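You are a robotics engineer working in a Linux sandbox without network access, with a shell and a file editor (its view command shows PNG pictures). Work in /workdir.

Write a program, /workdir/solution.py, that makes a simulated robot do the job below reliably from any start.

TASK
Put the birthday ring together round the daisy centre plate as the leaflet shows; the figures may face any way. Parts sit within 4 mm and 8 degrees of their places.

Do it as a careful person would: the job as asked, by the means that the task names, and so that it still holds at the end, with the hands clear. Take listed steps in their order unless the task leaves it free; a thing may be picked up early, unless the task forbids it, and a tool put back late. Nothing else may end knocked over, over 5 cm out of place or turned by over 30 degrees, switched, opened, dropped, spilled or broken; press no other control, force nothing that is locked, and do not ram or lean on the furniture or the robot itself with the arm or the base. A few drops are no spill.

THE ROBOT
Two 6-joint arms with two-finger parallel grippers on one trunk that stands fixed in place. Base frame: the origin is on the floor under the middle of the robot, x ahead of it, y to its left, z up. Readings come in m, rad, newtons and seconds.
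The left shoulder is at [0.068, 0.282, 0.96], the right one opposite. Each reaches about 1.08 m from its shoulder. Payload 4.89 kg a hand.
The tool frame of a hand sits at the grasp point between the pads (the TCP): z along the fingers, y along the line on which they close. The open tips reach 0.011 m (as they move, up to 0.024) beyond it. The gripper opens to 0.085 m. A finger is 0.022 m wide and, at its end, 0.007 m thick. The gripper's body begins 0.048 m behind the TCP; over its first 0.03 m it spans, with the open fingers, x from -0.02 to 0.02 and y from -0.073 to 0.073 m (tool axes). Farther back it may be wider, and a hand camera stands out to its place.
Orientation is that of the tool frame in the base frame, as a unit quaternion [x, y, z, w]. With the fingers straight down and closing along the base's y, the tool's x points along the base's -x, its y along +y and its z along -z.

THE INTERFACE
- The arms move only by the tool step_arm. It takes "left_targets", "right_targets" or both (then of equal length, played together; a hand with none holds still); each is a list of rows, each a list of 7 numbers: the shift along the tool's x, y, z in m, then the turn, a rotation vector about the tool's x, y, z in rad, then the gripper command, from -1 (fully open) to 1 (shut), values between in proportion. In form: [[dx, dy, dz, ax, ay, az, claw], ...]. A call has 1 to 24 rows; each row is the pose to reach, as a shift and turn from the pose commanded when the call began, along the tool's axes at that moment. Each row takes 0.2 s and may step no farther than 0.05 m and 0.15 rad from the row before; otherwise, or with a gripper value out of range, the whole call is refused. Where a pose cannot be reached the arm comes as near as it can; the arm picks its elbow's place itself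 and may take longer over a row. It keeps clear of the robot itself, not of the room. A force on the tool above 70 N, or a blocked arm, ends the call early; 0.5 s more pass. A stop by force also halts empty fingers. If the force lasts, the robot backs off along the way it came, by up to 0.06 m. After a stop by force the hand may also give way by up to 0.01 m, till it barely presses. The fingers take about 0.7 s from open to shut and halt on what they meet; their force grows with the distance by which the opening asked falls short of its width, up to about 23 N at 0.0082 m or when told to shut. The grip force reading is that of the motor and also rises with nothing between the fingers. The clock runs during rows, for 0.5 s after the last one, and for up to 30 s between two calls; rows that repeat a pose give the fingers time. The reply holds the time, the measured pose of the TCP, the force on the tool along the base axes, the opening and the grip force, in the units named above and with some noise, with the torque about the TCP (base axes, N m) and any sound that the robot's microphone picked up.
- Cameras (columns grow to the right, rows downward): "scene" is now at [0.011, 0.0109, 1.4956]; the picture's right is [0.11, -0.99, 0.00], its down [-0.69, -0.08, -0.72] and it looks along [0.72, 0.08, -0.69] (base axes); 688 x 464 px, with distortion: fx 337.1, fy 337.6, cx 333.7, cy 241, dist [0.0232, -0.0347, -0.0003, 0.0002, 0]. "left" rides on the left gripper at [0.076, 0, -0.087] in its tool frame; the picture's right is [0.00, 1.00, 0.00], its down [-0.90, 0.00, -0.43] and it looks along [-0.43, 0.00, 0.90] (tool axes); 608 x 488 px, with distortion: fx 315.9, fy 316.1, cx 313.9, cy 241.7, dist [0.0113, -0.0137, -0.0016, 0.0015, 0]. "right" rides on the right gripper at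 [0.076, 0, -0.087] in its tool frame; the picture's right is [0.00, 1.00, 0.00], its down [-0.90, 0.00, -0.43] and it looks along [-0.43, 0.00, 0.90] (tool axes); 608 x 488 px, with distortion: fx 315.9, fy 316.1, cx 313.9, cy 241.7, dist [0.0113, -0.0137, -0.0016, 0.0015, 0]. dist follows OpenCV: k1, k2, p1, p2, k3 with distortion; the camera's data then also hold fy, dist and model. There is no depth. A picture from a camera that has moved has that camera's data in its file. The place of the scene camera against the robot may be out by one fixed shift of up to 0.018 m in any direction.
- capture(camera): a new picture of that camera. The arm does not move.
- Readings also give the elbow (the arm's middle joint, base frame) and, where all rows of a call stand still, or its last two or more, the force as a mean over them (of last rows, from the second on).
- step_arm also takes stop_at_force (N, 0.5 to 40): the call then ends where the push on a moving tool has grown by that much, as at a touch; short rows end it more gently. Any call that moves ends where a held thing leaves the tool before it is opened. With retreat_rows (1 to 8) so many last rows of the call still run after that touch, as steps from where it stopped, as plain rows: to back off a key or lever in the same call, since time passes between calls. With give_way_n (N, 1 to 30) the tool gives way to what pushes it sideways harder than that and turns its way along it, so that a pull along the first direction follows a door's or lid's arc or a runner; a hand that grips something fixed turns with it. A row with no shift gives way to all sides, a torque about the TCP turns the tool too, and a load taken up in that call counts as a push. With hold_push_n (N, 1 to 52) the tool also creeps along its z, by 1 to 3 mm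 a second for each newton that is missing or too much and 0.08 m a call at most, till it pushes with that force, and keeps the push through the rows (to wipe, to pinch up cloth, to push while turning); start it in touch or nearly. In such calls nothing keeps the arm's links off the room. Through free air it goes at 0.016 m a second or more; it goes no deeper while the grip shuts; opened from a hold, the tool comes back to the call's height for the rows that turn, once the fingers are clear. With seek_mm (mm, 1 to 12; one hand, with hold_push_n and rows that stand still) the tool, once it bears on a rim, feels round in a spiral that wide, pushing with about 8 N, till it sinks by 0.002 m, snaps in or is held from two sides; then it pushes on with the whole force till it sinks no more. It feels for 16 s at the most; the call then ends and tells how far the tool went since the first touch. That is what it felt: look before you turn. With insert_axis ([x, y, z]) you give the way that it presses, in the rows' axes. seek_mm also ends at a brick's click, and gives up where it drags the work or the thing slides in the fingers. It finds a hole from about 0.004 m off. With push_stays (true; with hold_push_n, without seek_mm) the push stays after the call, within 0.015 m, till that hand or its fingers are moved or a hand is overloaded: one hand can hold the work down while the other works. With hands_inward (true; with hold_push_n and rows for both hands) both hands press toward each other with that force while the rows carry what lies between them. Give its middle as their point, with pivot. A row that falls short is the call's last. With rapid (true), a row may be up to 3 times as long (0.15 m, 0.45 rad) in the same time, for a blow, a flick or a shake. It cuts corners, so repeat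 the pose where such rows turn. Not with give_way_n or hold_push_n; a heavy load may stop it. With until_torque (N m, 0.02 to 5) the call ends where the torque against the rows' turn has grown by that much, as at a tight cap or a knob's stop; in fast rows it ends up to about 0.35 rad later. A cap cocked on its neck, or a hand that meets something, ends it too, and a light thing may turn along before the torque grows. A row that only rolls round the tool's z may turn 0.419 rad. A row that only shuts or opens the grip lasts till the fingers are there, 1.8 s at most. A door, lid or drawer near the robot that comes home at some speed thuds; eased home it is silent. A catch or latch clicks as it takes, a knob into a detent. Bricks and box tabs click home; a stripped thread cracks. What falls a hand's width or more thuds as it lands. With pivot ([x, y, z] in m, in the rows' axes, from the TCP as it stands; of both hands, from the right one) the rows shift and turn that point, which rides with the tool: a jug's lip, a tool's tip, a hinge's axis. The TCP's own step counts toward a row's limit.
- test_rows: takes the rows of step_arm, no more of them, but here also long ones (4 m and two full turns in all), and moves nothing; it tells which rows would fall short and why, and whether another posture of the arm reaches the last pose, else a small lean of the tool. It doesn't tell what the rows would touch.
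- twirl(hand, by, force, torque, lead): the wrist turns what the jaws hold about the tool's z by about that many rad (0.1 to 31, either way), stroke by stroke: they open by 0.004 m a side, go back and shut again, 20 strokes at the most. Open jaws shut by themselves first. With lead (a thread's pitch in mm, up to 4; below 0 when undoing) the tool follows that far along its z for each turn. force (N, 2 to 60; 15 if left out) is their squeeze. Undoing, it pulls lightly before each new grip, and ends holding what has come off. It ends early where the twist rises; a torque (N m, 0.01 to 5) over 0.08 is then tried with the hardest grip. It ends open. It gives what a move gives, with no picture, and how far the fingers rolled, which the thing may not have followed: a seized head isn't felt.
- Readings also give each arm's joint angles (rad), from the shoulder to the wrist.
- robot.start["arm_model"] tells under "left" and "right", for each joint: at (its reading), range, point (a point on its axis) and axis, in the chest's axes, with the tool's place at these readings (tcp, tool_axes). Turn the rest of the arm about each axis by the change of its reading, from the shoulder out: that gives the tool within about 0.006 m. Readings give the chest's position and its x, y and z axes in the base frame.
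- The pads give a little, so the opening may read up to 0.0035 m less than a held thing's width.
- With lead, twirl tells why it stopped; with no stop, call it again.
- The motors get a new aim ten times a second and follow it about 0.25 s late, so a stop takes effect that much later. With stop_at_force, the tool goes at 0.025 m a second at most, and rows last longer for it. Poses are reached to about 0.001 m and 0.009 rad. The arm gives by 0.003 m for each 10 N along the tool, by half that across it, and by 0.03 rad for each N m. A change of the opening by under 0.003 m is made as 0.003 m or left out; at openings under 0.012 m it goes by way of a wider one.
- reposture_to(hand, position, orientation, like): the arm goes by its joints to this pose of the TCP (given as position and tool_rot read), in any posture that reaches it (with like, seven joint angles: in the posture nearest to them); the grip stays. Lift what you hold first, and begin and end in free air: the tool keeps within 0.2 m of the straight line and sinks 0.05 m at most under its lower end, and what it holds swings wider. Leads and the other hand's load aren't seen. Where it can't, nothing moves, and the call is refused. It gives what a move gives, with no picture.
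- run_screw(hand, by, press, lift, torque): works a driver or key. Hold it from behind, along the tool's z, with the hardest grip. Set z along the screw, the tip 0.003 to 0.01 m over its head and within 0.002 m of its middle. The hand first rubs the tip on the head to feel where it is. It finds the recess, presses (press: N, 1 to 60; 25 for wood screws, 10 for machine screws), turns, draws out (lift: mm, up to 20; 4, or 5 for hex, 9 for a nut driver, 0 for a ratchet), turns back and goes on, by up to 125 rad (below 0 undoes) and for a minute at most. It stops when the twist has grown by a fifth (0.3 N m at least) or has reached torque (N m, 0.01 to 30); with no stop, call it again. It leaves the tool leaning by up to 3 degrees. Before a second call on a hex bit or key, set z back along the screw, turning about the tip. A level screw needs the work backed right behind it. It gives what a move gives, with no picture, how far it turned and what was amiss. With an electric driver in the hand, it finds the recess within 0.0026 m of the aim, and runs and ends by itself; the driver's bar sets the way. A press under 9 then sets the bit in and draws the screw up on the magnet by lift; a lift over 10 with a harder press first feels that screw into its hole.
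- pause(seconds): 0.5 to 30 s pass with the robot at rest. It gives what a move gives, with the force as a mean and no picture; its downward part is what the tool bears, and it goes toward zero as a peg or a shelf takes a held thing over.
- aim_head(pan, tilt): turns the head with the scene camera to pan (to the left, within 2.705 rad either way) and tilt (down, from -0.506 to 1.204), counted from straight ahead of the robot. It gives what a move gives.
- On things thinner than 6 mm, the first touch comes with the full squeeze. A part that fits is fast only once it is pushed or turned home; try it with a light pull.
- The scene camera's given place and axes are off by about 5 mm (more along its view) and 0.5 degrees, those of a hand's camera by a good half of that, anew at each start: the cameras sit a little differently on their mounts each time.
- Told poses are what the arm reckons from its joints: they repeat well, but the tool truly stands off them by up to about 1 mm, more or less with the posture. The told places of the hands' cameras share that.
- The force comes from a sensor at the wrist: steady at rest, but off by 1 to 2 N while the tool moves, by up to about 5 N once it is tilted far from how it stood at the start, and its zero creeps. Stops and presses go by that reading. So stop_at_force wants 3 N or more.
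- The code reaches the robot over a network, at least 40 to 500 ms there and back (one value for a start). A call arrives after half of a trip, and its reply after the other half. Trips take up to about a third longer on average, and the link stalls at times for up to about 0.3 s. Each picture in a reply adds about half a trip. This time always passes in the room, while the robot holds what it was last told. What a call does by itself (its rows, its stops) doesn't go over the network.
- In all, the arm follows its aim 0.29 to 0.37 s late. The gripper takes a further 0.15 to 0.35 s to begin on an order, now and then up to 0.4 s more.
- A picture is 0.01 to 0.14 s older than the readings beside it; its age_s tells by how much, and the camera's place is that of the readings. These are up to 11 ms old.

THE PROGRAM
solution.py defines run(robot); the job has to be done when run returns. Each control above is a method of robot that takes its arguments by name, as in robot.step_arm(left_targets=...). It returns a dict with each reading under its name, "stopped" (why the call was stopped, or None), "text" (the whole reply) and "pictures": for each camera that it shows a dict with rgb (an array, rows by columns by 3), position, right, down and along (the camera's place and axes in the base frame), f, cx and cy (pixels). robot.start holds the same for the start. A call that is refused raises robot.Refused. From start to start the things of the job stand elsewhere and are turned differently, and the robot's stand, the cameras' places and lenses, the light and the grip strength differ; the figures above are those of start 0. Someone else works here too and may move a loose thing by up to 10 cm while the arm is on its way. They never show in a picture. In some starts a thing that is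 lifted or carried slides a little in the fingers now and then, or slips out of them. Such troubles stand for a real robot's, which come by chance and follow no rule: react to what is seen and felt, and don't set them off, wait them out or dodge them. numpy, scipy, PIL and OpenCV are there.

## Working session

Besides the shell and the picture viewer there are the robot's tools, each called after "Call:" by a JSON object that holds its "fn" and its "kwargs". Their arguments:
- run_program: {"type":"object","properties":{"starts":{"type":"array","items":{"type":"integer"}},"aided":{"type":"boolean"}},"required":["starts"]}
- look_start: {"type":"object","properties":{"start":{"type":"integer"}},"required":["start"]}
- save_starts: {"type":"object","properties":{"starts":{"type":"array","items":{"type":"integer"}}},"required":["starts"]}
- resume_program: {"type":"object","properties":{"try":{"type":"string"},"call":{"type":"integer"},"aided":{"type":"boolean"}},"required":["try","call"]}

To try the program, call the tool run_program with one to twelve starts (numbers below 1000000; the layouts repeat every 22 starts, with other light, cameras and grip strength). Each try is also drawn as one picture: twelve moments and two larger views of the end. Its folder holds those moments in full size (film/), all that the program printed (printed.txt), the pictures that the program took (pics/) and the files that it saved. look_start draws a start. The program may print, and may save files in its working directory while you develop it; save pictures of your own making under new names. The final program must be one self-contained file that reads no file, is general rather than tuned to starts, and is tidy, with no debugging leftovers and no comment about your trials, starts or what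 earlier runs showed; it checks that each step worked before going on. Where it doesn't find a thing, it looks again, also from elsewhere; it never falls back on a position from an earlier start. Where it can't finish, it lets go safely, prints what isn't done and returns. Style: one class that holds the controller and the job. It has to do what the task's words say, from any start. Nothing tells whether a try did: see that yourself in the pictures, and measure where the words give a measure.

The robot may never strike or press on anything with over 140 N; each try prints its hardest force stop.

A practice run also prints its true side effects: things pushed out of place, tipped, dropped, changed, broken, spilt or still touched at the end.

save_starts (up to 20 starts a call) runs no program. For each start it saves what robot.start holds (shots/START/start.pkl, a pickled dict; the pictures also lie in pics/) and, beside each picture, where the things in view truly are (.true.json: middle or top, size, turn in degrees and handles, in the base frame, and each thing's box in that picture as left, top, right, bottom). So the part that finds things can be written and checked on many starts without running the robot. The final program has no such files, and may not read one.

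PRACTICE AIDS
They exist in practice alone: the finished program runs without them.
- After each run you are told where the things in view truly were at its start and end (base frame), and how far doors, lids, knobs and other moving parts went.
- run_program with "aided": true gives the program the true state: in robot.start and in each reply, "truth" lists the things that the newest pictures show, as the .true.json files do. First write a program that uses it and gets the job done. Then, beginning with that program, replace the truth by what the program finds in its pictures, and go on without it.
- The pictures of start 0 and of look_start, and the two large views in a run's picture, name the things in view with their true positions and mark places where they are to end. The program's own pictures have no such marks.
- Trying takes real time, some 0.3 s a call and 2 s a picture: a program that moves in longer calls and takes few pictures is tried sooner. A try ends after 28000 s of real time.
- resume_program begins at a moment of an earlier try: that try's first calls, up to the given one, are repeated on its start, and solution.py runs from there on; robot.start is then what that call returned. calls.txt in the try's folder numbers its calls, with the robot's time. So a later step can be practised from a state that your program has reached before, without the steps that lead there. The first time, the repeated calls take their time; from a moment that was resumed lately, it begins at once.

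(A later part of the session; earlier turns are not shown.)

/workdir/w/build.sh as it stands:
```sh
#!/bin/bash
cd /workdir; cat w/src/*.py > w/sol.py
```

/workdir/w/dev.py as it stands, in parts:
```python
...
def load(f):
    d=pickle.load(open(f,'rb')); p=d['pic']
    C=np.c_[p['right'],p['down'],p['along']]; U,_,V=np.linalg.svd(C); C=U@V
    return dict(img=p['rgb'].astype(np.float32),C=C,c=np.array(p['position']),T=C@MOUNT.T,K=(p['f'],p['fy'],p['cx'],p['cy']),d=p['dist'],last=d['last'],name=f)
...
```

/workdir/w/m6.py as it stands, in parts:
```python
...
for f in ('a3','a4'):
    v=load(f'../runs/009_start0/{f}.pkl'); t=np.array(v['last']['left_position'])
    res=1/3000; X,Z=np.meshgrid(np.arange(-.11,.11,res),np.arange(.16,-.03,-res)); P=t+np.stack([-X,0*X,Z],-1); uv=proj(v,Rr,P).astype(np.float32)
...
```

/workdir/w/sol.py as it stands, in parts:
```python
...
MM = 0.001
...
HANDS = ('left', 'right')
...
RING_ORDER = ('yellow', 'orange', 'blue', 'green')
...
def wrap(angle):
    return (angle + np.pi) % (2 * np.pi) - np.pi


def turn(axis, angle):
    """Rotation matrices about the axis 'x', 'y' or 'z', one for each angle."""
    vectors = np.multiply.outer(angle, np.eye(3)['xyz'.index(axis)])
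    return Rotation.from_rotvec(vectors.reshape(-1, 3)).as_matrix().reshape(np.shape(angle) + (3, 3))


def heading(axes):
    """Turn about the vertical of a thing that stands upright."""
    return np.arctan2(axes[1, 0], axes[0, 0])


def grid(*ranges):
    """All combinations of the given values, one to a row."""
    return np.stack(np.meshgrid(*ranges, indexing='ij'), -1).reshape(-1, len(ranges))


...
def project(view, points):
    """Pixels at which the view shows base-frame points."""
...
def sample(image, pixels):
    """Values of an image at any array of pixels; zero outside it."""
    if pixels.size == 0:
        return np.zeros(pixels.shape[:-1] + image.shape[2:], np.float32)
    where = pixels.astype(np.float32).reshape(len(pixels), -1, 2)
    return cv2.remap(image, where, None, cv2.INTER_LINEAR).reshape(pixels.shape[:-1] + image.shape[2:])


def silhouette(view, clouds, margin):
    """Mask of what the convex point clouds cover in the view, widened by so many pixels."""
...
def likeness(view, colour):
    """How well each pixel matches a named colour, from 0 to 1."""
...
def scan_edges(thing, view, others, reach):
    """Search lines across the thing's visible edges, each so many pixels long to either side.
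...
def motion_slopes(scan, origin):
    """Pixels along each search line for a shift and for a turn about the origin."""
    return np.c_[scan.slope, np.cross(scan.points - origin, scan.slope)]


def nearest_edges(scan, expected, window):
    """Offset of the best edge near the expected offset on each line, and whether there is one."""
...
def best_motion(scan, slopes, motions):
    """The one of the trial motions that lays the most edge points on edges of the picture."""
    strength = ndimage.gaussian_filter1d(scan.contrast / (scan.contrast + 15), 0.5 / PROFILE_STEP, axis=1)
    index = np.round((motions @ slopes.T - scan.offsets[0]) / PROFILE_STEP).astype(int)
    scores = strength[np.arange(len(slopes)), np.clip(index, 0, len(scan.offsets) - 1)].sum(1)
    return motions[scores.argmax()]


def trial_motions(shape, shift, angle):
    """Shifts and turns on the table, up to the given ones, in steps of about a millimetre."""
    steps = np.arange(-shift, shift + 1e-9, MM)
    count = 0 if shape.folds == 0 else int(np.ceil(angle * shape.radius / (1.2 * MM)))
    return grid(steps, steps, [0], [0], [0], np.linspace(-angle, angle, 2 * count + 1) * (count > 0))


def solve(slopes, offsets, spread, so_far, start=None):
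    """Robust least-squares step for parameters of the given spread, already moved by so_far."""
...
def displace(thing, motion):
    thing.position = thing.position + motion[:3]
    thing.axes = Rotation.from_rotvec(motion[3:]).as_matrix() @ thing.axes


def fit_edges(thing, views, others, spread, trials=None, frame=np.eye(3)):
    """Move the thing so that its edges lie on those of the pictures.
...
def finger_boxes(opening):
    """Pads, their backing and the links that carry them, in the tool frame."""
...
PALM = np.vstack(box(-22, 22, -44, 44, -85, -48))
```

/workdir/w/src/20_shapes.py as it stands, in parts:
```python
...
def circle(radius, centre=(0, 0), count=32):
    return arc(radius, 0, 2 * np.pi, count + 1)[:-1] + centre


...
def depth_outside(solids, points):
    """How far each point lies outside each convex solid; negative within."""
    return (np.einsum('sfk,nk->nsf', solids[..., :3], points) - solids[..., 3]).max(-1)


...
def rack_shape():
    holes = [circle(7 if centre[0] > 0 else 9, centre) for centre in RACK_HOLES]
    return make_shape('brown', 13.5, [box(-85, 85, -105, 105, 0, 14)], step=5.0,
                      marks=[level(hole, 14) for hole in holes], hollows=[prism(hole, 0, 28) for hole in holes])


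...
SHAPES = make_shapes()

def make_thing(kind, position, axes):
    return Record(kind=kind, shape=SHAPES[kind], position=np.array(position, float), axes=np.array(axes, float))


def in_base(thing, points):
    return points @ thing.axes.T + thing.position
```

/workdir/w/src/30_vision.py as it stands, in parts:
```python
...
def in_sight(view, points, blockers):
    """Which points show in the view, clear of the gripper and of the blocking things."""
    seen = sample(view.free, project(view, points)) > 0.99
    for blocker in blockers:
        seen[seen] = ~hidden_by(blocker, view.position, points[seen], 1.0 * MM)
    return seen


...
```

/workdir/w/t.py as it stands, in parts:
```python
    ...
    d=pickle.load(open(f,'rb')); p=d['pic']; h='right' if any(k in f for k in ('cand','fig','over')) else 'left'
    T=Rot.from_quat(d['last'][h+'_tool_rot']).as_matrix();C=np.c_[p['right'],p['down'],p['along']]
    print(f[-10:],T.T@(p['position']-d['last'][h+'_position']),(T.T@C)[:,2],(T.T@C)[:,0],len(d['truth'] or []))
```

```bash
cd /workdir/w/src
cat > 35_maps.py <<'E'
# ------------------------------------------------------------------------------------- maps of the table

CELL = 0.002
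MAP_X, MAP_Y = np.arange(0.48, 1.24, CELL), np.arange(-0.62, 0.74, CELL)
MAP = grid(MAP_X, MAP_Y).reshape(len(MAP_X), len(MAP_Y), 2)


def map_pixels(view, z):
    """Where the view shows each cell of the map at this height, kept for later calls."""
    if z not in view.map_pixels:
        sparse = cv2.resize(MAP, None, fx=0.25, fy=0.25, interpolation=cv2.INTER_AREA)
        pixels = project(view, np.dstack([sparse, np.full(sparse.shape[:2], z)]))
        view.map_pixels = {z: cv2.resize(pixels.astype(np.float32), MAP.shape[1::-1])}
    return view.map_pixels[z]


def colour_map(views, masks, colour, z):
    """For each cell at this height, the share of the views showing it that see the colour there."""
    total, count = np.zeros((2,) + MAP.shape[:2], np.float32)
    for view, mask in zip(views, masks):
        pixels = map_pixels(view, z)
        total += sample(likeness(view, colour) * mask, pixels)
        count += sample(mask, pixels)
    return total / (count + 0.3)


def section(shape, axes, z, half):
    """Picture, seen from above, of where the shape has its colour at this height over its origin."""
    steps = np.arange(-2 * half - 0.5, 2 * half + 1) * CELL / 2
    points = grid(steps, steps, [z]) @ axes
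    inside = (depth_outside(shape.coloured, points) < 0).any(1)
    if shape.hollows is not None:
        inside &= (depth_outside(shape.hollows, points) > 0).all(1)
    return inside.reshape(2 * half + 1, 2, 2 * half + 1, 2).mean((1, 3)).astype(np.float32)


def match_section(seen, inside, folds, radius, most):
    """The best places (score, x and y, turn) of a section in a colour map."""
    rim = cv2.dilate(inside, cv2.getStructuringElement(cv2.MORPH_ELLIPSE, (9, 9))) - inside
    kernel = inside / inside.sum() - 0.7 * rim / rim.sum()
    half = len(kernel) // 2
    best, turns = np.full(seen.shape, -1.0, np.float32), np.zeros(seen.shape)
    rows, columns = np.nonzero(seen > 0.3)
    if not len(rows):
        return []
    window = np.s_[max(rows.min() - half, 0):rows.max() + half, max(columns.min() - half, 0):columns.max() + half]
    count = int(np.ceil(2 * np.pi * radius / folds / (4 * CELL))) if folds else 1
    for angle in np.arange(count) * 2 * np.pi / max(folds, 1) / count:
        turned = cv2.warpAffine(kernel, cv2.getRotationMatrix2D((half, half), np.degrees(angle), 1), kernel.shape)
        score = cv2.filter2D(seen[window], -1, turned, borderType=cv2.BORDER_CONSTANT)
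        turns[window][score > best[window]] = angle
        best[window] = np.maximum(best[window], score)
    places = []
    while len(places) < most and best.max() > 0.15:
        cell = np.unravel_index(best.argmax(), best.shape)
        places.append((float(best[cell]), MAP[cell], turns[cell]))
        best[np.linalg.norm(MAP - MAP[cell], axis=-1) < max(0.6 * radius, 0.014)] = -1
    return places


E
cat > 60_class.py <<'E'
class RingBuilder:
    """Drives the robot through the job."""

    def __init__(self, robot):
        self.robot = robot
        self.table = 0.74
        self.mount = {hand: np.zeros(6) for hand in HANDS}
        self.calibrated = False
        self.things = []

    # --------------------------------------------------------------------------------- seeing

    def make_view(self, hand, picture, reading):
        left, _, right = np.linalg.svd(np.c_[picture['right'], picture['down'], picture['along']])
        view = Record(hand=hand, told_position=np.array(picture['position']), told_axes=left @ right,
                      focal=np.array([picture['f'], picture.get('fy', picture['f'])]),
                      centre=np.array([picture['cx'], picture['cy']]), distortion=picture.get('dist', np.zeros(5)),
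                      tool_position=np.array(reading[hand + '_position']), opening=reading[hand + '_opening'],
                      tool_axes=Rotation.from_quat(reading[hand + '_tool_rot']).as_matrix(),
                      rgb=np.asarray(picture['rgb'], np.float32)[..., :3], nudge=np.zeros(3), likeness={})
        self.aim(view)
        self.balance(view)
        return view

    def aim(self, view):
        """Set the view's place from the camera's calibration, and mask the gripper out of it."""
        mount = self.mount[view.hand]
        view.position = view.told_position + view.told_axes @ mount[:3] + view.nudge
        view.axes = view.told_axes @ Rotation.from_rotvec(mount[3:]).as_matrix()
        view.map_pixels = {}
        gripper = [cloud @ view.tool_axes.T + view.tool_position + view.nudge
                   for cloud in (*finger_boxes(view.opening), PALM)]
        view.free = (~silhouette(view, gripper, 5 if self.calibrated else 25)).astype(np.float32)

    def balance(self, view):
        """Work out hue, saturation and brightness with the grey of the table as the reference."""
        smooth = cv2.GaussianBlur(view.rgb, (0, 0), 0.7) + 1
        pixels = project(view, grid(np.arange(0.62, 0.98, 0.012), np.arange(-0.34, 0.5, 0.012), [self.table]))
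        colours = sample(smooth, pixels[sample(view.free, pixels) > 0.99])
        tints = np.log(colours[:, ::2] / colours[:, 1:2])
        grey = (np.abs(tints).max(1) < 0.3) & (colours.max(1) < 250) & (colours.min(1) > 60)
        alike = np.linalg.norm(tints[grey, None] - tints[grey], axis=-1) < 0.04
        reference = np.median(colours[grey][alike[alike.sum(1).argmax()]], 0) if grey.any() else np.full(3, 170.0)
        hue, saturation, value = cv2.split(cv2.cvtColor((smooth / reference).astype(np.float32), cv2.COLOR_RGB2HSV))
        bare = ((saturation < 0.1) & (value > 0.4)) * view.free
        local = (cv2.blur(value * bare, (51, 51)) + 0.02) / (cv2.blur(bare, (51, 51)) + 0.02)
        view.hsv = np.where(hue > 290, hue - 360, hue), saturation, value / local

    def candidates(self, kind, views, known, most):
        """Likely upright poses of a kind of part, by its colour, apart from the known things."""
        shape = SHAPES[kind]
        masks = [view.free for view in views]
        seen = colour_map(views, masks, shape.colour, self.table + shape.level)
        inside = section(shape, np.eye(3), shape.level, int(shape.radius / CELL) + 6)
        return [(score, make_thing(kind, (*place, self.table), turn('z', angle)))
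                for score, place, angle in match_section(seen, inside, shape.folds, shape.radius, most)]

    def calibrate(self, views, anchors):
        """Adjust both cameras' mounts, the table's height and the anchors' poses to all the views."""
        spread = np.r_[0.02, np.tile([0.005] * 3 + [0.008] * 3, 2), np.tile([0.02, 0.02, 0.2], len(anchors)),
                       np.full(3 * len(views), 0.06 * MM)]
        so_far = np.zeros(len(spread))
        for search, window in ((0.014, 3.0), (0.005, 2.5), (0, 2.0), (0, 1.5), (0, 1.5)):
            rows, offsets = [], []
            for v, view in enumerate(views):
                for a, anchor in enumerate(anchors):
                    scan = scan_edges(anchor, view, [other for other in anchors if other is not anchor], 22 if search else 3)
                    if len(scan.points) < 40:
                        continue
                    slopes = motion_slopes(scan, anchor.position)
                    guess = best_motion(scan, slopes, trial_motions(anchor.shape, search, 4 * search))
                    offset, found = nearest_edges(scan, slopes @ guess, window)
                    row = np.zeros((len(offset), len(spread)))
                    mount, pose = 1 + 6 * HANDS.index(view.hand), 13 + 3 * a
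                    row[:, 0] = slopes[:, 2]
                    row[:, mount:mount + 6] = -motion_slopes(scan, view.position) @ np.kron(np.eye(2), view.told_axes)
                    row[:, pose:pose + 3] = slopes[:, [0, 1, 5]]
                    row[:, 13 + 3 * len(anchors) + 3 * v:][:, :3] = -scan.slope
                    rows.append(row[found])
                    offsets.append(offset[found])
            step = solve(np.vstack(rows), np.concatenate(offsets), spread, so_far)
            so_far += step
            self.table += step[0]
            self.mount = {hand: self.mount[hand] + step[1 + 6 * i:7 + 6 * i] for i, hand in enumerate(HANDS)}
            poses, nudges = np.split(step[13:].reshape(-1, 3), [len(anchors)])
            for anchor, (x, y, angle) in zip(anchors, poses):
                displace(anchor, np.array([x, y, step[0], 0, 0, angle]))
            self.calibrated = not search
            for view, nudge in zip(views, nudges):
                view.nudge += nudge
                self.aim(view)
E
cd /workdir; cat > w/t0.py <<'E'
import sys,pickle,json,time; sys.path.insert(0,'/workdir/w')
from sol import *
np.set_printoptions(precision=2,suppress=True,linewidth=170)
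NAMES={'daisy centre plate':'plate','brass candle holder':'holder','cream candle':'candle'}
def short(n): return NAMES.get(n,n.split()[0])
def truth(s):
    out=[]
    for f in ('scene','left','right'):
        for t in json.load(open(f'/workdir/shots/{s}/pics/000_{f}.true.json'))['things']:
            k=short(t['name']); c=np.array(t['centre']); y=np.radians(t['yaw'])
            if k not in SHAPES: continue
            if k in RING_ORDER: c[:2]+=0.0095*np.array([np.cos(y),np.sin(y)])
            c[2]=t['foot_top_z'][0]
            if not any(o.kind==k and np.linalg.norm(o.position-c)<.005 for o in out): out.append(make_thing(k,c,turn('z',y)))
    return out
def views(b,s):
    vs=[]
    for h in HANDS:
        for k in range(5):
            d=pickle.load(open(f'/workdir/w/sv{s}/s_{h}{k}.pkl','rb')); vs.append(b.make_view(h,d['pic'],d['last']))
    return vs
def overlay(v,things,sc=2,crop=None,mask=True):
    im=v.rgb[...,::-1].astype(np.uint8).copy()
    if mask:
        e=cv2.morphologyEx(v.free.astype(np.uint8),cv2.MORPH_GRADIENT,np.ones((2,2),np.uint8))>0; im[e]=(255,255,0)
    lo=np.zeros(2,int)
    if crop is not None:
        c,r=crop; lo=np.round(project(v,c)).astype(int)-r
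        im=cv2.warpAffine(im,np.float32([[1,0,-lo[0]],[0,1,-lo[1]]]),(2*r,2*r))
    im=cv2.resize(im,None,fx=sc,fy=sc,interpolation=cv2.INTER_CUBIC)
    for t in things:
        sc_=scan_edges(t,v,[o for o in things if o is not t],3)
        if not len(sc_.points): continue
        off,ok=nearest_edges(sc_,0,1.5); ok&=abs(off)<0.9
        for p,o in zip(project(v,sc_.points),ok): cv2.circle(im,tuple(int(round(q*16)) for q in (p-lo+.5)*sc-.5),16,(255,0,0) if o else (255,0,255),-1,cv2.LINE_AA,4)
    return im
def sheet(ims,cols,fn='/tmp/t.png'):
    ims=list(ims); ims+=[np.zeros_like(ims[0])]*(-len(ims)%cols)
    cv2.imwrite(fn,np.vstack([np.hstack(ims[i:i+cols]) for i in range(0,len(ims),cols)]))
def err(t,tr):
    c=[o for o in tr if o.kind==t.kind]
    if not c: return None
    o=min(c,key=lambda o:np.linalg.norm(o.position-t.position)); f=max(t.shape.folds,1)
    return np.r_[(t.position-o.position)*1000, np.degrees(wrap(f*(heading(t.axes)-heading(o.axes)))/f)*(t.shape.folds>0)]
E
cat > w/t1.py <<'E'
from t0 import *
for s in map(int,sys.argv[1:]):
    t0=time.time(); b=RingBuilder(None); vs=views(b,s); tr=truth(s); an=[]; t1=time.time(); sc=[]
    for k in (*RING_ORDER,'plate','rack'):
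        c=b.candidates(k,vs,[],2); an.append(c[0][1]); sc.append('/'.join('%.2f'%x[0] for x in c))
    t2=time.time(); b.calibrate(vs,an)
    es=np.array([err(t,tr) for t in an[:5] if err(t,tr) is not None])
    q=[fit_edges(t,vs,[o for o in an if o is not t],[1e-9]*6)[0] for t in an]
    print(s,'t %.1f %.1f %.1f'%(t1-t0,t2-t1,time.time()-t2),' '.join(sc),'z %.4f'%b.table,'q',np.array(q),'err',es.mean(0),abs(es).max(0))
    print('    ',b.mount['left']*1000,b.mount['right']*1000, 'nudge',np.abs([v.nudge for v in vs]).max(0)*1000)
    pickle.dump((b.mount,b.table,[(t.kind,t.position,t.axes) for t in an],[v.nudge for v in vs]),open(f'/workdir/w/cal{s}.pkl','wb'))
sheet([overlay(v,an,1) for v in vs[:3]+vs[5:8]],3)
E
sed -i 's/-85, 85, -105, 105, 0, 14)\], step=5.0,/-85, 85, -105, 105, 0, 14)], step=4.0, folds=2,/; s/marks=\[level(hole, 14) for hole in holes\]/marks=[level(hole, 14) for hole in holes[4:8]]/; s/holes = \[circle(7 if centre\[0\] > 0 else 9, centre) for centre in RACK_HOLES\]/holes = [circle(9, centre) for centre in RACK_HOLES]/' w/src/20_shapes.py
w/build.sh; cd w; python t1.py 0 1 2 3
```

```text
0 t 0.3 3.9 1.3 0.57/0.30 0.55/0.34 0.56/0.31 0.59/0.31 0.54/0.37 0.65/0.31 z 0.7392 q [0.96 0.96 0.95 0.93 0.9  0.81] err [-0.67 -0.14 -0.8  -0.06] [1.12 0.45 0.8  0.41]
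     [ 6.62 -0.53 -2.02  0.81  5.74  2.69] [-1.92 -0.8  -6.86 -8.76  4.5   2.24] nudge [0.04 0.06 0.03]
1 t 0.3 3.7 1.3 0.68/0.35 0.64/0.42 0.67/0.38 0.63/0.37 0.56/0.37 0.63/0.30 z 0.7410 q [0.91 0.95 0.95 0.95 0.84 0.75] err [-0.25 -0.59  1.    0.08] [0.85 1.26 1.   0.36]
     [-0.34  1.38  2.13  0.61  4.55 -1.6 ] [  0.67  -3.8  -10.09  -5.87   1.96   8.4 ] nudge [0.08 0.08 0.05]
2 t 0.2 3.8 1.2 0.65/0.36 0.61/0.33 0.63/0.34 0.67/0.37 0.59/0.38 0.67/0.30 z 0.7395 q [0.98 0.97 0.94 0.97 0.84 0.86] err [ 0.07 -0.08 -0.51 -0.13] [0.54 0.84 0.51 0.27]
     [-0.14 -0.35 -0.73 -5.32  2.92  1.02] [-0.9   1.65 -2.51  6.17  0.46  5.15] nudge [0.07 0.05 0.03]
3 t 0.2 3.7 1.3 0.63/0.35 0.60/0.35 0.68/0.38 0.67/0.38 0.66/0.37 0.63/0.30 z 0.7399 q [0.91 0.97 0.96 0.92 0.85 0.85] err [-0.17 -0.8  -0.11 -0.04] [0.51 1.1  0.11 0.47]
     [-1.2  -0.8   3.   -1.01 -2.35 -6.03] [-3.8   0.57  0.55  0.68 -0.46  1.88] nudge [0.05 0.03 0.04]
```

View /tmp/t.png

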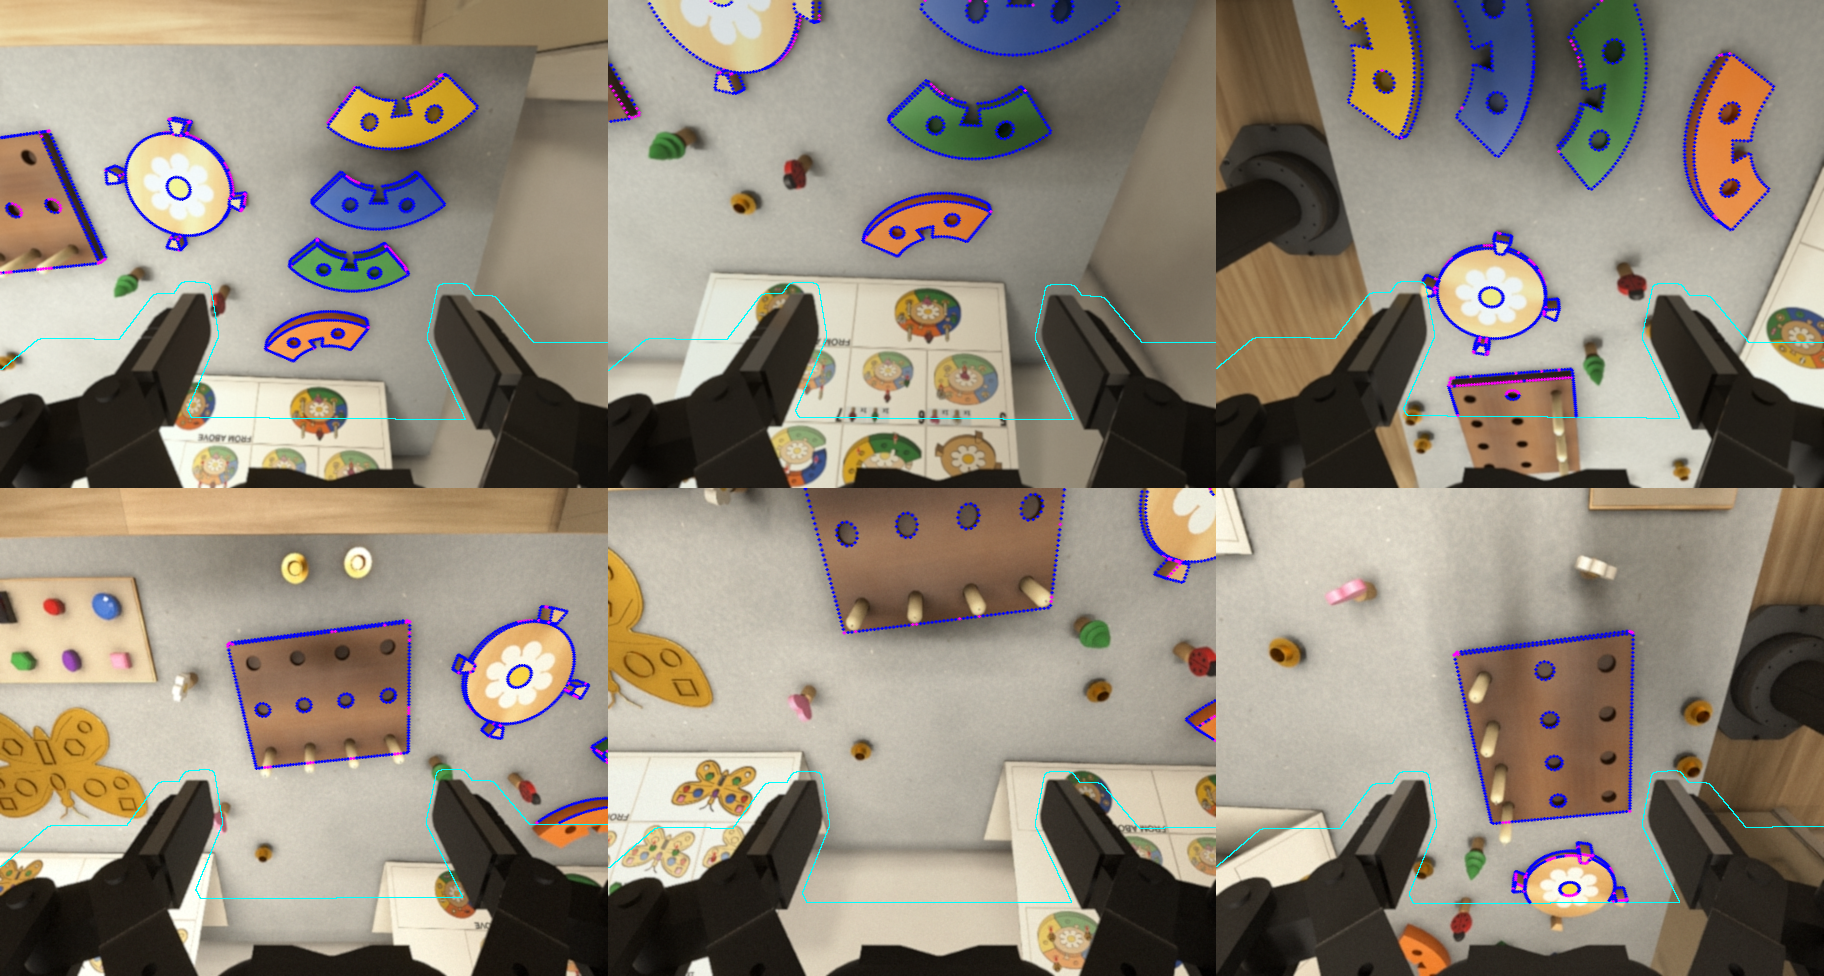

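```bash
cd /workdir; sed -i 's/np.full(3 \* len(views), 0.06 \* MM)/np.full(3 * len(views), 0.25 * MM)/' w/src/60_class.py; w/build.sh; cd w; (OMP_NUM_THREADS=1 python t1.py 0 1 2 3 4 5 6 7 8 9 > /tmp/o1 &  OMP_NUM_THREADS=1 python t1.py 10 11 12 13 14 15 16 17 18 19 > /tmp/o2; wait); cat /tmp/o1 /tmp/o2 | sed 's/0\.\([0-9][0-9]\)\/0\./\1\//g'
```

```text
0 t 0.3 4.0 1.3 57/30 55/34 56/31 59/31 54/37 65/31 z 0.7393 q [0.96 0.96 0.95 0.94 0.9  0.83] err [-0.6  -0.13 -0.68 -0.21] [1.08 0.7  0.68 0.48]
     [ 6.67 -0.38 -1.92  1.06  5.19  5.23] [-1.91 -0.61 -6.96 -8.51  4.56  0.89] nudge [0.22 0.4  0.3 ]
1 t 0.3 3.8 1.3 68/35 64/42 67/38 63/37 56/37 63/30 z 0.7405 q [0.9  0.96 0.95 0.95 0.86 0.79] err [-0.21 -0.36  0.46  0.01] [0.86 1.24 0.46 0.3 ]
     [-0.06  1.24  2.51  0.83  3.78 -0.49] [  0.6   -3.29 -10.    -4.04   1.88   7.99] nudge [0.31 0.52 0.33]
2 t 0.3 3.9 1.2 65/36 61/33 63/34 67/37 59/38 67/30 z 0.7393 q [0.98 0.97 0.93 0.97 0.85 0.86] err [ 0.1   0.02 -0.71 -0.16] [0.57 0.72 0.71 0.31]
     [-0.   -0.38 -0.68 -5.26  2.58  1.16] [-0.92  1.63 -2.38  6.42  0.49  5.01] nudge [0.26 0.23 0.27]
3 t 0.2 3.8 1.3 63/35 60/35 68/38 67/38 66/37 63/30 z 0.7400 q [0.91 0.97 0.97 0.92 0.85 0.86] err [-0.17 -0.74 -0.02 -0.03] [0.54 1.02 0.02 0.44]
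     [-1.29 -0.46  2.81 -0.26 -2.   -6.16] [-3.75  0.51  0.47  0.44 -0.63  1.94] nudge [0.2  0.17 0.26]
4 t 0.3 3.9 1.3 67/36 62/38 65/38 67/38 67/37 62/29 z 0.7397 q [0.98 0.98 0.91 0.93 0.86 0.85] err [ 0.6   0.13 -0.27 -0.15] [0.87 0.74 0.27 0.48]
     [ 0.3   0.41  4.22 -0.32 -2.34 -0.79] [-0.9  -1.54 -3.06  1.58  2.97 -4.63] nudge [0.16 0.35 0.31]
5 t 0.3 3.1 1.4 63/33 61/38 68/37 64/36 57/33 61/29 z 0.7398 q [0.94 0.96 0.94 0.96 0.9  0.89] err [-0.14 -0.98 -0.16 -0.01] [0.63 1.13 0.16 0.45]
     [ 1.93  1.34 -4.35  6.87  7.28 -0.75] [ 0.41 -0.87 -1.54 -6.26  3.51  0.81] nudge [0.42 0.71 0.36]
6 t 0.3 3.7 1.3 67/38 63/36 71/37 69/39 66/38 64/30 z 0.7395 q [0.97 0.98 0.97 0.94 0.91 0.85] err [ 0.5   0.13 -0.47  0.02] [1.06 0.82 0.47 0.48]
     [ 1.51 -2.34 -0.27 -2.22  0.61  0.35] [ 2.04  0.93  0.96  3.79 -0.53  4.99] nudge [0.19 0.3  0.39]
7 t 0.2 3.9 1.3 65/38 60/37 67/39 48/29 50/34 65/30 z 0.7405 q [0.93 0.95 0.93 0.91 0.87 0.88] err [ 0.3  -0.82  0.54 -0.32] [1.26 1.18 0.54 0.58]
     [ 1.85 -1.18  0.81 -2.5  -0.86 -1.71] [-0.61 -2.99  4.97 -7.11  3.2   2.37] nudge [0.29 0.33 0.38]
8 t 0.2 4.1 1.4 44/31 53/32 64/33 60/35 50/37 57/27 z 0.7400 q [0.96 0.98 0.97 0.95 0.93 0.9 ] err [-0.38  0.54  0.03 -0.05] [0.72 0.81 0.03 0.22]
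     [ 4.12 -0.7   3.   -8.31 -1.41 -2.4 ] [-5.46  1.43 -2.55 -5.22  2.77 -1.15] nudge [0.23 0.33 0.18]
9 t 0.3 4.0 1.3 60/32 61/39 63/38 64/34 60/37 67/30 z 0.7400 q [0.97 0.98 0.95 0.94 0.87 0.83] err [ 0.14 -0.   -0.01 -0.08] [0.36 0.16 0.01 0.37]
     [ 0.69  0.39  2.67 -0.18  0.64 -0.57] [-1.39 -0.98  2.72 -4.92  0.08 -0.74] nudge [0.18 0.28 0.28]
10 t 0.4 3.9 1.3 54/34 23/16 61/39 55/39 66/37 63/29 z 0.7402 q [0.98 0.97 0.95 0.97 0.88 0.88] err [-0.26 -0.08  0.25 -0.31] [0.96 0.5  0.25 0.51]
     [ 2.64 -1.86  3.1   0.42 -5.18 -4.46] [ 1.46 -2.21 -2.16 -6.12  4.    4.74] nudge [0.46 0.47 0.56]
11 t 0.3 3.8 1.4 64/35 63/37 66/37 68/38 62/34 64/30 z 0.7391 q [0.94 0.95 0.94 0.96 0.88 0.84] err [ 0.03 -0.43 -0.86 -0.06] [0.45 1.07 0.86 0.24]
     [-0.09 -0.05 -0.39 -3.76  1.6  11.2 ] [ 0.2  -1.9   1.47 -7.23  4.85  2.45] nudge [0.31 0.4  0.4 ]
12 t 0.3 3.9 1.3 67/36 66/40 72/38 71/39 64/40 59/28 z 0.7397 q [0.95 0.96 0.97 0.94 0.86 0.87] err [-0.73  0.17 -0.27 -0.09] [1.1  0.45 0.27 0.19]
     [ 1.15 -0.81  1.05 -0.21 -2.35  0.89] [-0.83 -4.12  2.51 -6.76  2.79  2.86] nudge [0.17 0.46 0.34]
13 t 0.3 3.7 1.3 65/35 63/41 66/37 65/37 66/33 62/29 z 0.7401 q [0.93 0.97 0.93 0.96 0.86 0.88] err [-0.27 -0.06  0.14  0.06] [0.41 0.24 0.14 0.37]
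     [2.26 0.31 0.81 1.72 1.51 3.09] [-0.64 -0.41  1.37 -1.27  0.24  5.85] nudge [0.12 0.39 0.17]
14 t 0.3 3.8 1.3 58/31 58/35 64/33 64/34 63/37 64/30 z 0.7394 q [0.97 0.97 0.97 0.95 0.89 0.85] err [ 0.13 -0.91 -0.63 -0.27] [0.68 1.13 0.63 0.55]
     [2.38 0.39 1.53 3.51 8.61 1.49] [-2.19 -1.34 -2.35 -0.12  3.38  2.4 ] nudge [0.25 0.37 0.33]
15 t 0.3 3.4 1.2 63/37 49/33 66/40 56/37 69/38 63/29 z 0.7406 q [0.95 0.98 0.94 0.96 0.88 0.87] err [-0.67  0.62  0.62  0.23] [1.04 0.87 0.62 0.45]
     [ 1.27 -2.47  0.36 -3.29  0.11  1.15] [-2.29 -2.24 -7.77 -4.33  1.74 -0.8 ] nudge [0.16 0.32 0.27]
16 t 0.2 3.5 1.3 64/35 57/34 69/35 67/37 62/35 67/31 z 0.7382 q [0.96 0.96 0.95 0.95 0.85 0.82] err [-0.39 -0.64 -1.81  0.03] [0.81 0.86 1.81 0.24]
     [ 2.32  0.27 -4.48 -2.91 -3.55  5.38] [-0.81 -2.02 -2.89 -4.21  3.77 -0.22] nudge [0.28 0.32 0.38]
17 t 0.3 3.8 1.2 60/38 65/39 58/32 65/37 65/37 59/27 z 0.7395 q [0.93 0.97 0.94 0.96 0.92 0.92] err [ 0.6   0.74 -0.51  0.14] [0.89 1.19 0.51 0.46]
     [ 1.09 -0.62  3.91 -4.3  -6.48  1.74] [ 1.96  0.14 -2.12  2.62  7.06  4.48] nudge [0.17 0.16 0.17]
18 t 0.3 4.1 1.3 64/36 66/40 66/39 69/38 45/38 64/29 z 0.7390 q [0.95 0.94 0.95 0.93 0.91 0.91] err [ 0.51  0.75 -0.97 -0.12] [0.93 1.5  0.97 0.65]
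     [ 0.69 -1.82  6.49 -1.47 -3.68  3.47] [-2.06 -1.8   1.9  -2.52 -0.6   3.02] nudge [0.29 0.41 0.26]
19 t 0.3 4.1 1.3 62/33 58/36 65/35 61/38 63/34 60/30 z 0.7397 q [0.95 0.96 0.93 0.97 0.85 0.87] err [-0.1   0.65 -0.32 -0.03] [0.87 1.24 0.32 0.32]
     [ 1.53  0.51  1.64 -1.36  2.77  3.41] [-1.41  1.97  0.53 -5.29  6.53 -4.59] nudge [0.25 0.21 0.31]
```

```bash
cd /workdir/w; cat >> t0.py <<'E'
def world(s):
    b=RingBuilder(None); b.mount,b.table,an,nud=pickle.load(open(f'/workdir/w/cal{s}.pkl','rb')); b.calibrated=True
    vs=views(b,s)
    for v,n in zip(vs,nud): v.nudge=n; b.aim(v)
    return b,vs,[make_thing(*a) for a in an]
def probes(shape):
    h=int(shape.radius/CELL)+2; m=section(shape,np.eye(3),shape.level,h)>0.99
    m=cv2.erode(m.astype(np.uint8),np.ones((3,3) if shape.radius>.02 else (1,1),np.uint8))>0
    ij=np.argwhere(m); return np.c_[(ij-h)*CELL,np.full(len(ij),shape.level)]
E
cat > t2.py <<'E'
from t0 import *
import collections
st=collections.defaultdict(list); crops=collections.defaultdict(list)
for s in range(20):
    b,vs,an=world(s); tr=[t for t in truth(s) if t.shape.radius<.02]; 
    if not any(t.kind=='fir' for t in tr): tr.append(b.candidates('fir',vs,[],1)[0][1])
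    al=an+tr
    for t in al:
        P=in_base(t,probes(t.shape))
        for v in vs:
            ok=in_sight(v,P,[o for o in al if o is not t])
            if ok.mean()>(.9 if t.shape.radius<.02 else .3):
                uv=project(v,P[ok]); st[t.kind].append([np.median(sample(c.astype(np.float32),uv)) for c in v.hsv]+[s])
                if t.shape.radius<.02 and np.linalg.norm(t.position-v.position)<.42: crops[t.kind].append(overlay(v,[],2,(t.position+UP*t.shape.height/2,32),False))
for k,a in st.items():
    a=np.array(a); print(k,len(a),*[np.percentile(a[:,i],[0,3,20,50,80,97,100]) for i in range(3)],sep='\n   ' if 0 else ' ')
rng=np.random.default_rng(0)
sheet([crops[k][i] for k in('daisy','daisy','holder','holder','candle','heart','ladybird','fir') for i in rng.choice(len(crops[k]),15,replace=False)],15)
E
python t2.py
```

```text
yellow 58 [43.69 43.83 44.42 44.9  45.51 49.65 62.57] [0.5  0.69 0.78 0.81 0.84 0.86 0.86] [1.18 1.44 1.52 1.6  1.71 1.77 1.8 ]
orange 98 [24.15 24.99 25.48 25.92 26.51 28.61 30.55] [0.47 0.54 0.7  0.75 0.78 0.8  0.8 ] [1.25 1.36 1.47 1.55 1.61 1.66 1.69]
blue 97 [220.76 221.05 222.05 222.45 222.92 223.84 223.99] [0.39 0.54 0.58 0.6  0.63 0.65 0.66] [0.62 1.06 1.23 1.3  1.39 1.54 1.59]
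green 96 [111.23 112.4  114.09 116.89 118.   119.64 120.32] [0.25 0.36 0.44 0.46 0.48 0.49 0.49] [0.86 0.89 0.96 1.03 1.07 1.18 1.25]
plate 148 [33.4  33.97 35.74 39.43 46.11 60.67 73.06] [0.16 0.21 0.27 0.34 0.41 0.45 0.47] [1.01 1.08 1.12 1.15 1.2  1.32 1.53]
rack 126 [21.83 22.04 22.98 23.59 24.79 25.66 26.01] [0.32 0.33 0.36 0.38 0.41 0.43 0.45] [0.56 0.73 0.77 0.83 0.9  0.96 1.07]
holder 356 [ 31.46  35.1   36.11  37.73  40.68  66.75 212.14] [0.04 0.12 0.59 0.76 0.8  0.84 0.89] [0.69 0.74 0.81 0.95 1.2  1.51 1.79]
candle 457 [36.97 38.36 39.28 40.14 41.53 48.93 72.48] [0.12 0.21 0.27 0.29 0.32 0.35 0.4 ] [0.78 0.83 0.91 1.05 1.18 1.37 1.76]
heart 95 [-36.15 -29.43 -23.45 -19.24 -16.11 -12.78 -11.57] [0.24 0.25 0.31 0.39 0.42 0.44 0.44] [0.65 0.72 0.97 1.1  1.26 1.47 1.59]
daisy 96 [-11.61  34.66  36.86  39.39  41.92 190.34 231.46] [0.03 0.04 0.06 0.11 0.19 0.28 0.36] [0.72 0.76 0.9  1.05 1.22 1.47 1.54]
ladybird 87 [1.77 1.93 2.44 3.02 4.56 7.86 8.46] [0.31 0.35 0.53 0.59 0.65 0.72 0.8 ] [0.48 0.5  0.6  0.7  0.81 0.97 0.98]
fir 75 [105.9  108.91 114.42 116.45 118.11 119.17 119.89] [0.44 0.45 0.47 0.49 0.5  0.51 0.52] [0.5  0.5  0.59 0.68 0.76 0.8  0.88]
```

View /tmp/t.png

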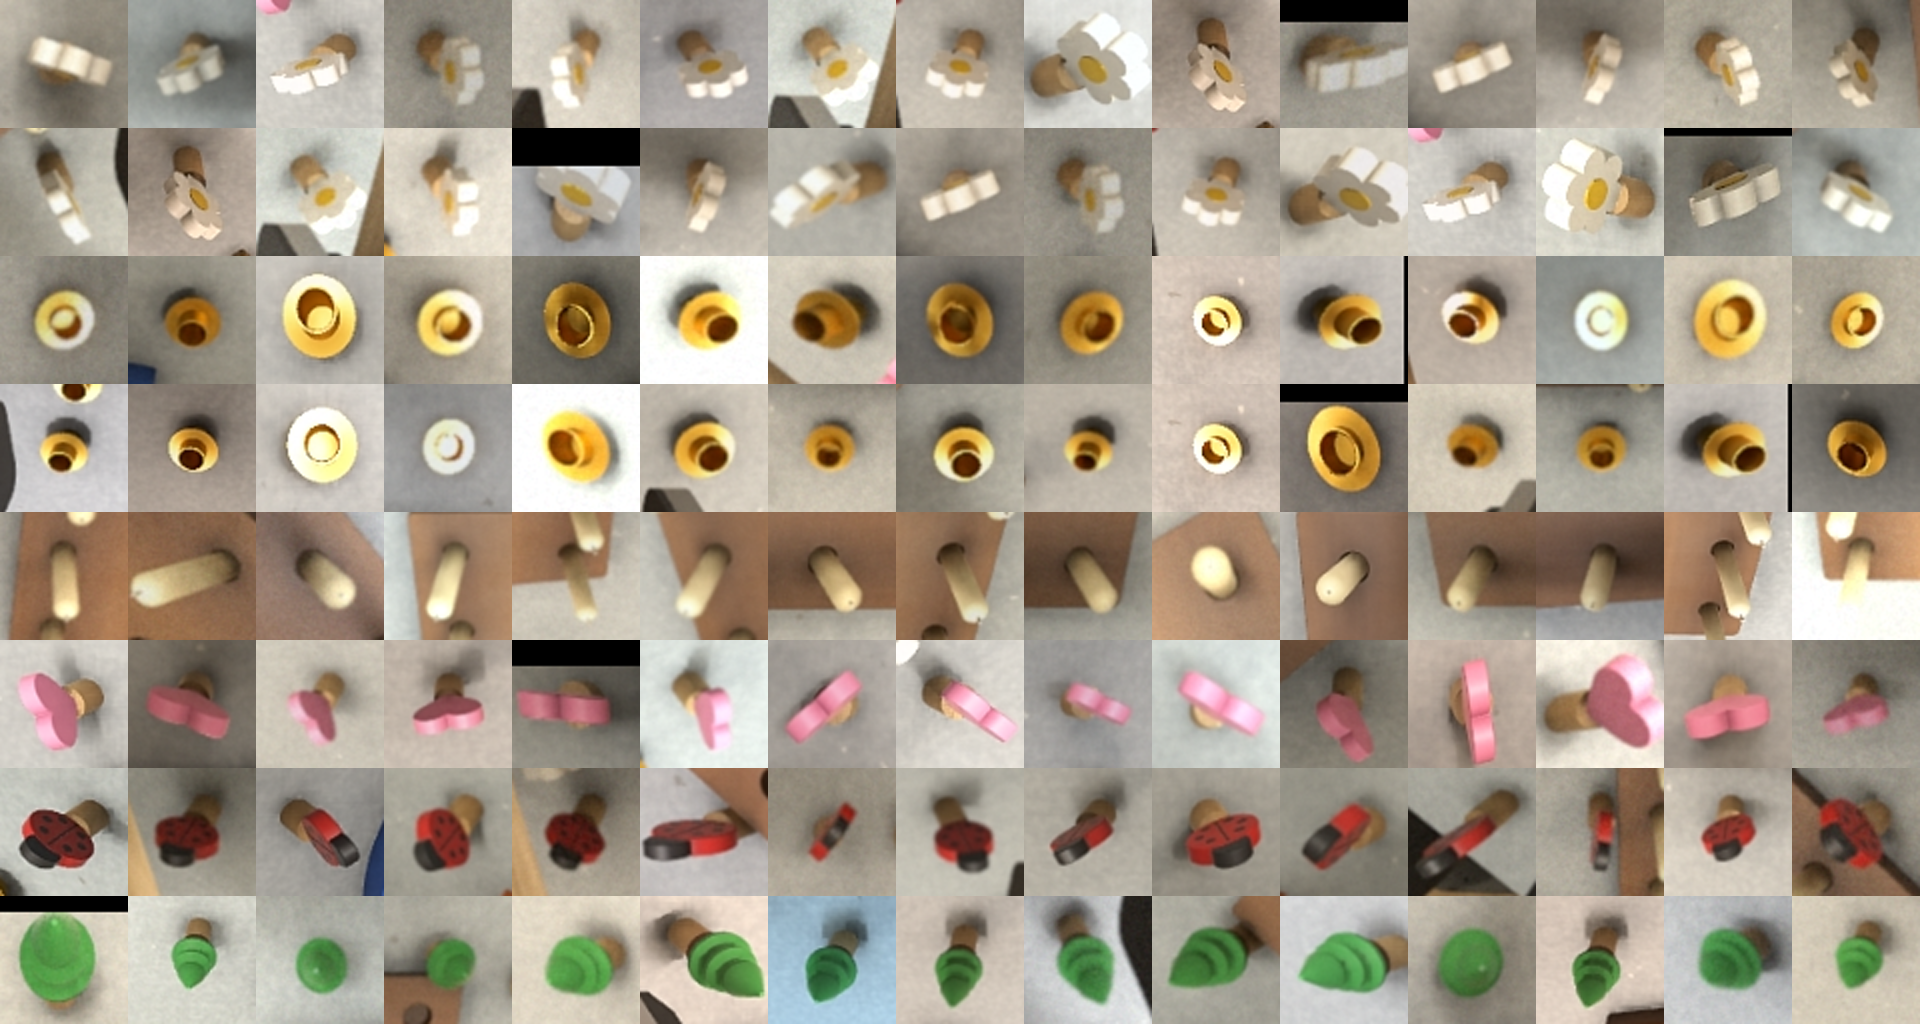

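```bash
cd /workdir/w; ls ../runs/00[5678]_start0/*.pkl ../runs/010_start0/*.pkl | sed 's/.*runs.//; s/_start0//; s/.pkl//' | tr '\n' ' '; cat >> t0.py <<'E'
def view_of(b,f):
    d=pickle.load(open(f,'rb')); pic=d['pic']
    h=min(HANDS,key=lambda h:np.linalg.norm(np.array(d['last'][h+'_position'])-pic['position']))
    return b.make_view(h,pic,d['last'])
E
cat > t3.py <<'E'
from t0 import *
import glob
b,vs,an=world(0); tr=truth(0); ims=[]
tr.append(b.candidates('fir',vs,[],1)[0][1])
for kind,pat in (('heart','006*/heart*'),('daisy','007*/daisy*'),('ladybird','007*/lady*'),('fir','006*/fir*'),('holder','005*/h*'),('candle','007*/cand*')):
    ws=[view_of(b,f) for f in sorted(glob.glob('../runs/'+pat+'.pkl'))]
    v=ws[0]; t=min([t for t in tr if t.kind==kind],key=lambda t:np.linalg.norm(t.position[:2]-v.tool_position[:2]))
    for v in ws[:3]:
        q=fit_edges(t,[v],[],[.003,.003,.001,0,0,.2],trial_motions(t.shape,.005,.2)); print(kind,q,t.position*1000)
        ims.append(overlay(v,[t],3,(t.position+UP*t.shape.height/2,78),False))
sheet(ims,4)
E
python t3.py
```

```text
005/f-0.5 005/f0.5 005/f0 005/f1 005/h0 005/h1 005/h2 005/p0 005/p1 005/p2 005/p3 005/p4 005/p5 005/y0 005/y1 005/y10 005/y11 005/y2 005/y3 005/y4 005/y5 005/y6 005/y7 005/y8 005/y9 006/cand0 006/daisy0 006/daisy1 006/fir0 006/heart0 006/heart1 006/heart2 006/hold0 006/lady0 006/lady1 006/rack0 006/rack1 006/rack2 006/rack3 006/rack4 007/cand0 007/daisy0 007/daisy1 007/lady0 007/lady1 007/rack0 007/rack1 007/rack2 007/rack3 007/rack4 007/rack5 008/cand_done 008/cand_held 008/cand_hover 008/cand_in 008/heart_done 008/heart_held 008/heart_hover 008/heart_in 008/hold_done 008/hold_held 008/hold_hover 008/hold_in 008/yel_done 008/yel_held 008/yel_hover 008/yel_in 010/cand_done 010/cand_held 010/cand_hover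 010/cand_in 010/fir_done 010/fir_down 010/fir_held 010/heart_done 010/heart_held 010/heart_hover 010/heart_in 010/hold_done 010/hold_held 010/hold_hover 010/hold_in 010/yel_done 010/yel_held 010/yel_hover 010/yel_in heart (np.float64(0.8571428571428571), 119) [730.01 -13.02 739.21]
heart (np.float64(0.7983193277310925), 119) [728.83 -14.17 739.86]
heart (np.float64(0.9509803921568627), 102) [729.19 -13.54 740.17]
daisy (np.float64(0.9324324324324325), 148) [ 882.81 -117.16  737.38]
daisy (np.float64(0.8611111111111112), 108) [ 882.42 -117.17  737.15]
ladybird (np.float64(0.7769230769230769), 130) [ 914.86 -173.28  738.66]
ladybird (np.float64(0.7094017094017094), 117) [ 915.46 -172.93  737.93]
fir (np.float64(0.7153846153846154), 130) [714.14 145.06 740.67]
holder (np.float64(0.6442307692307693), 104) [756.74  39.65 740.18]
holder (np.float64(0.6274509803921569), 102) [756.4   39.15 740.75]
holder (np.float64(0.75), 100) [756.44  39.65 740.58]
candle (np.float64(0.8045977011494253), 87) [ 817.1  -178.84  744.14]
```

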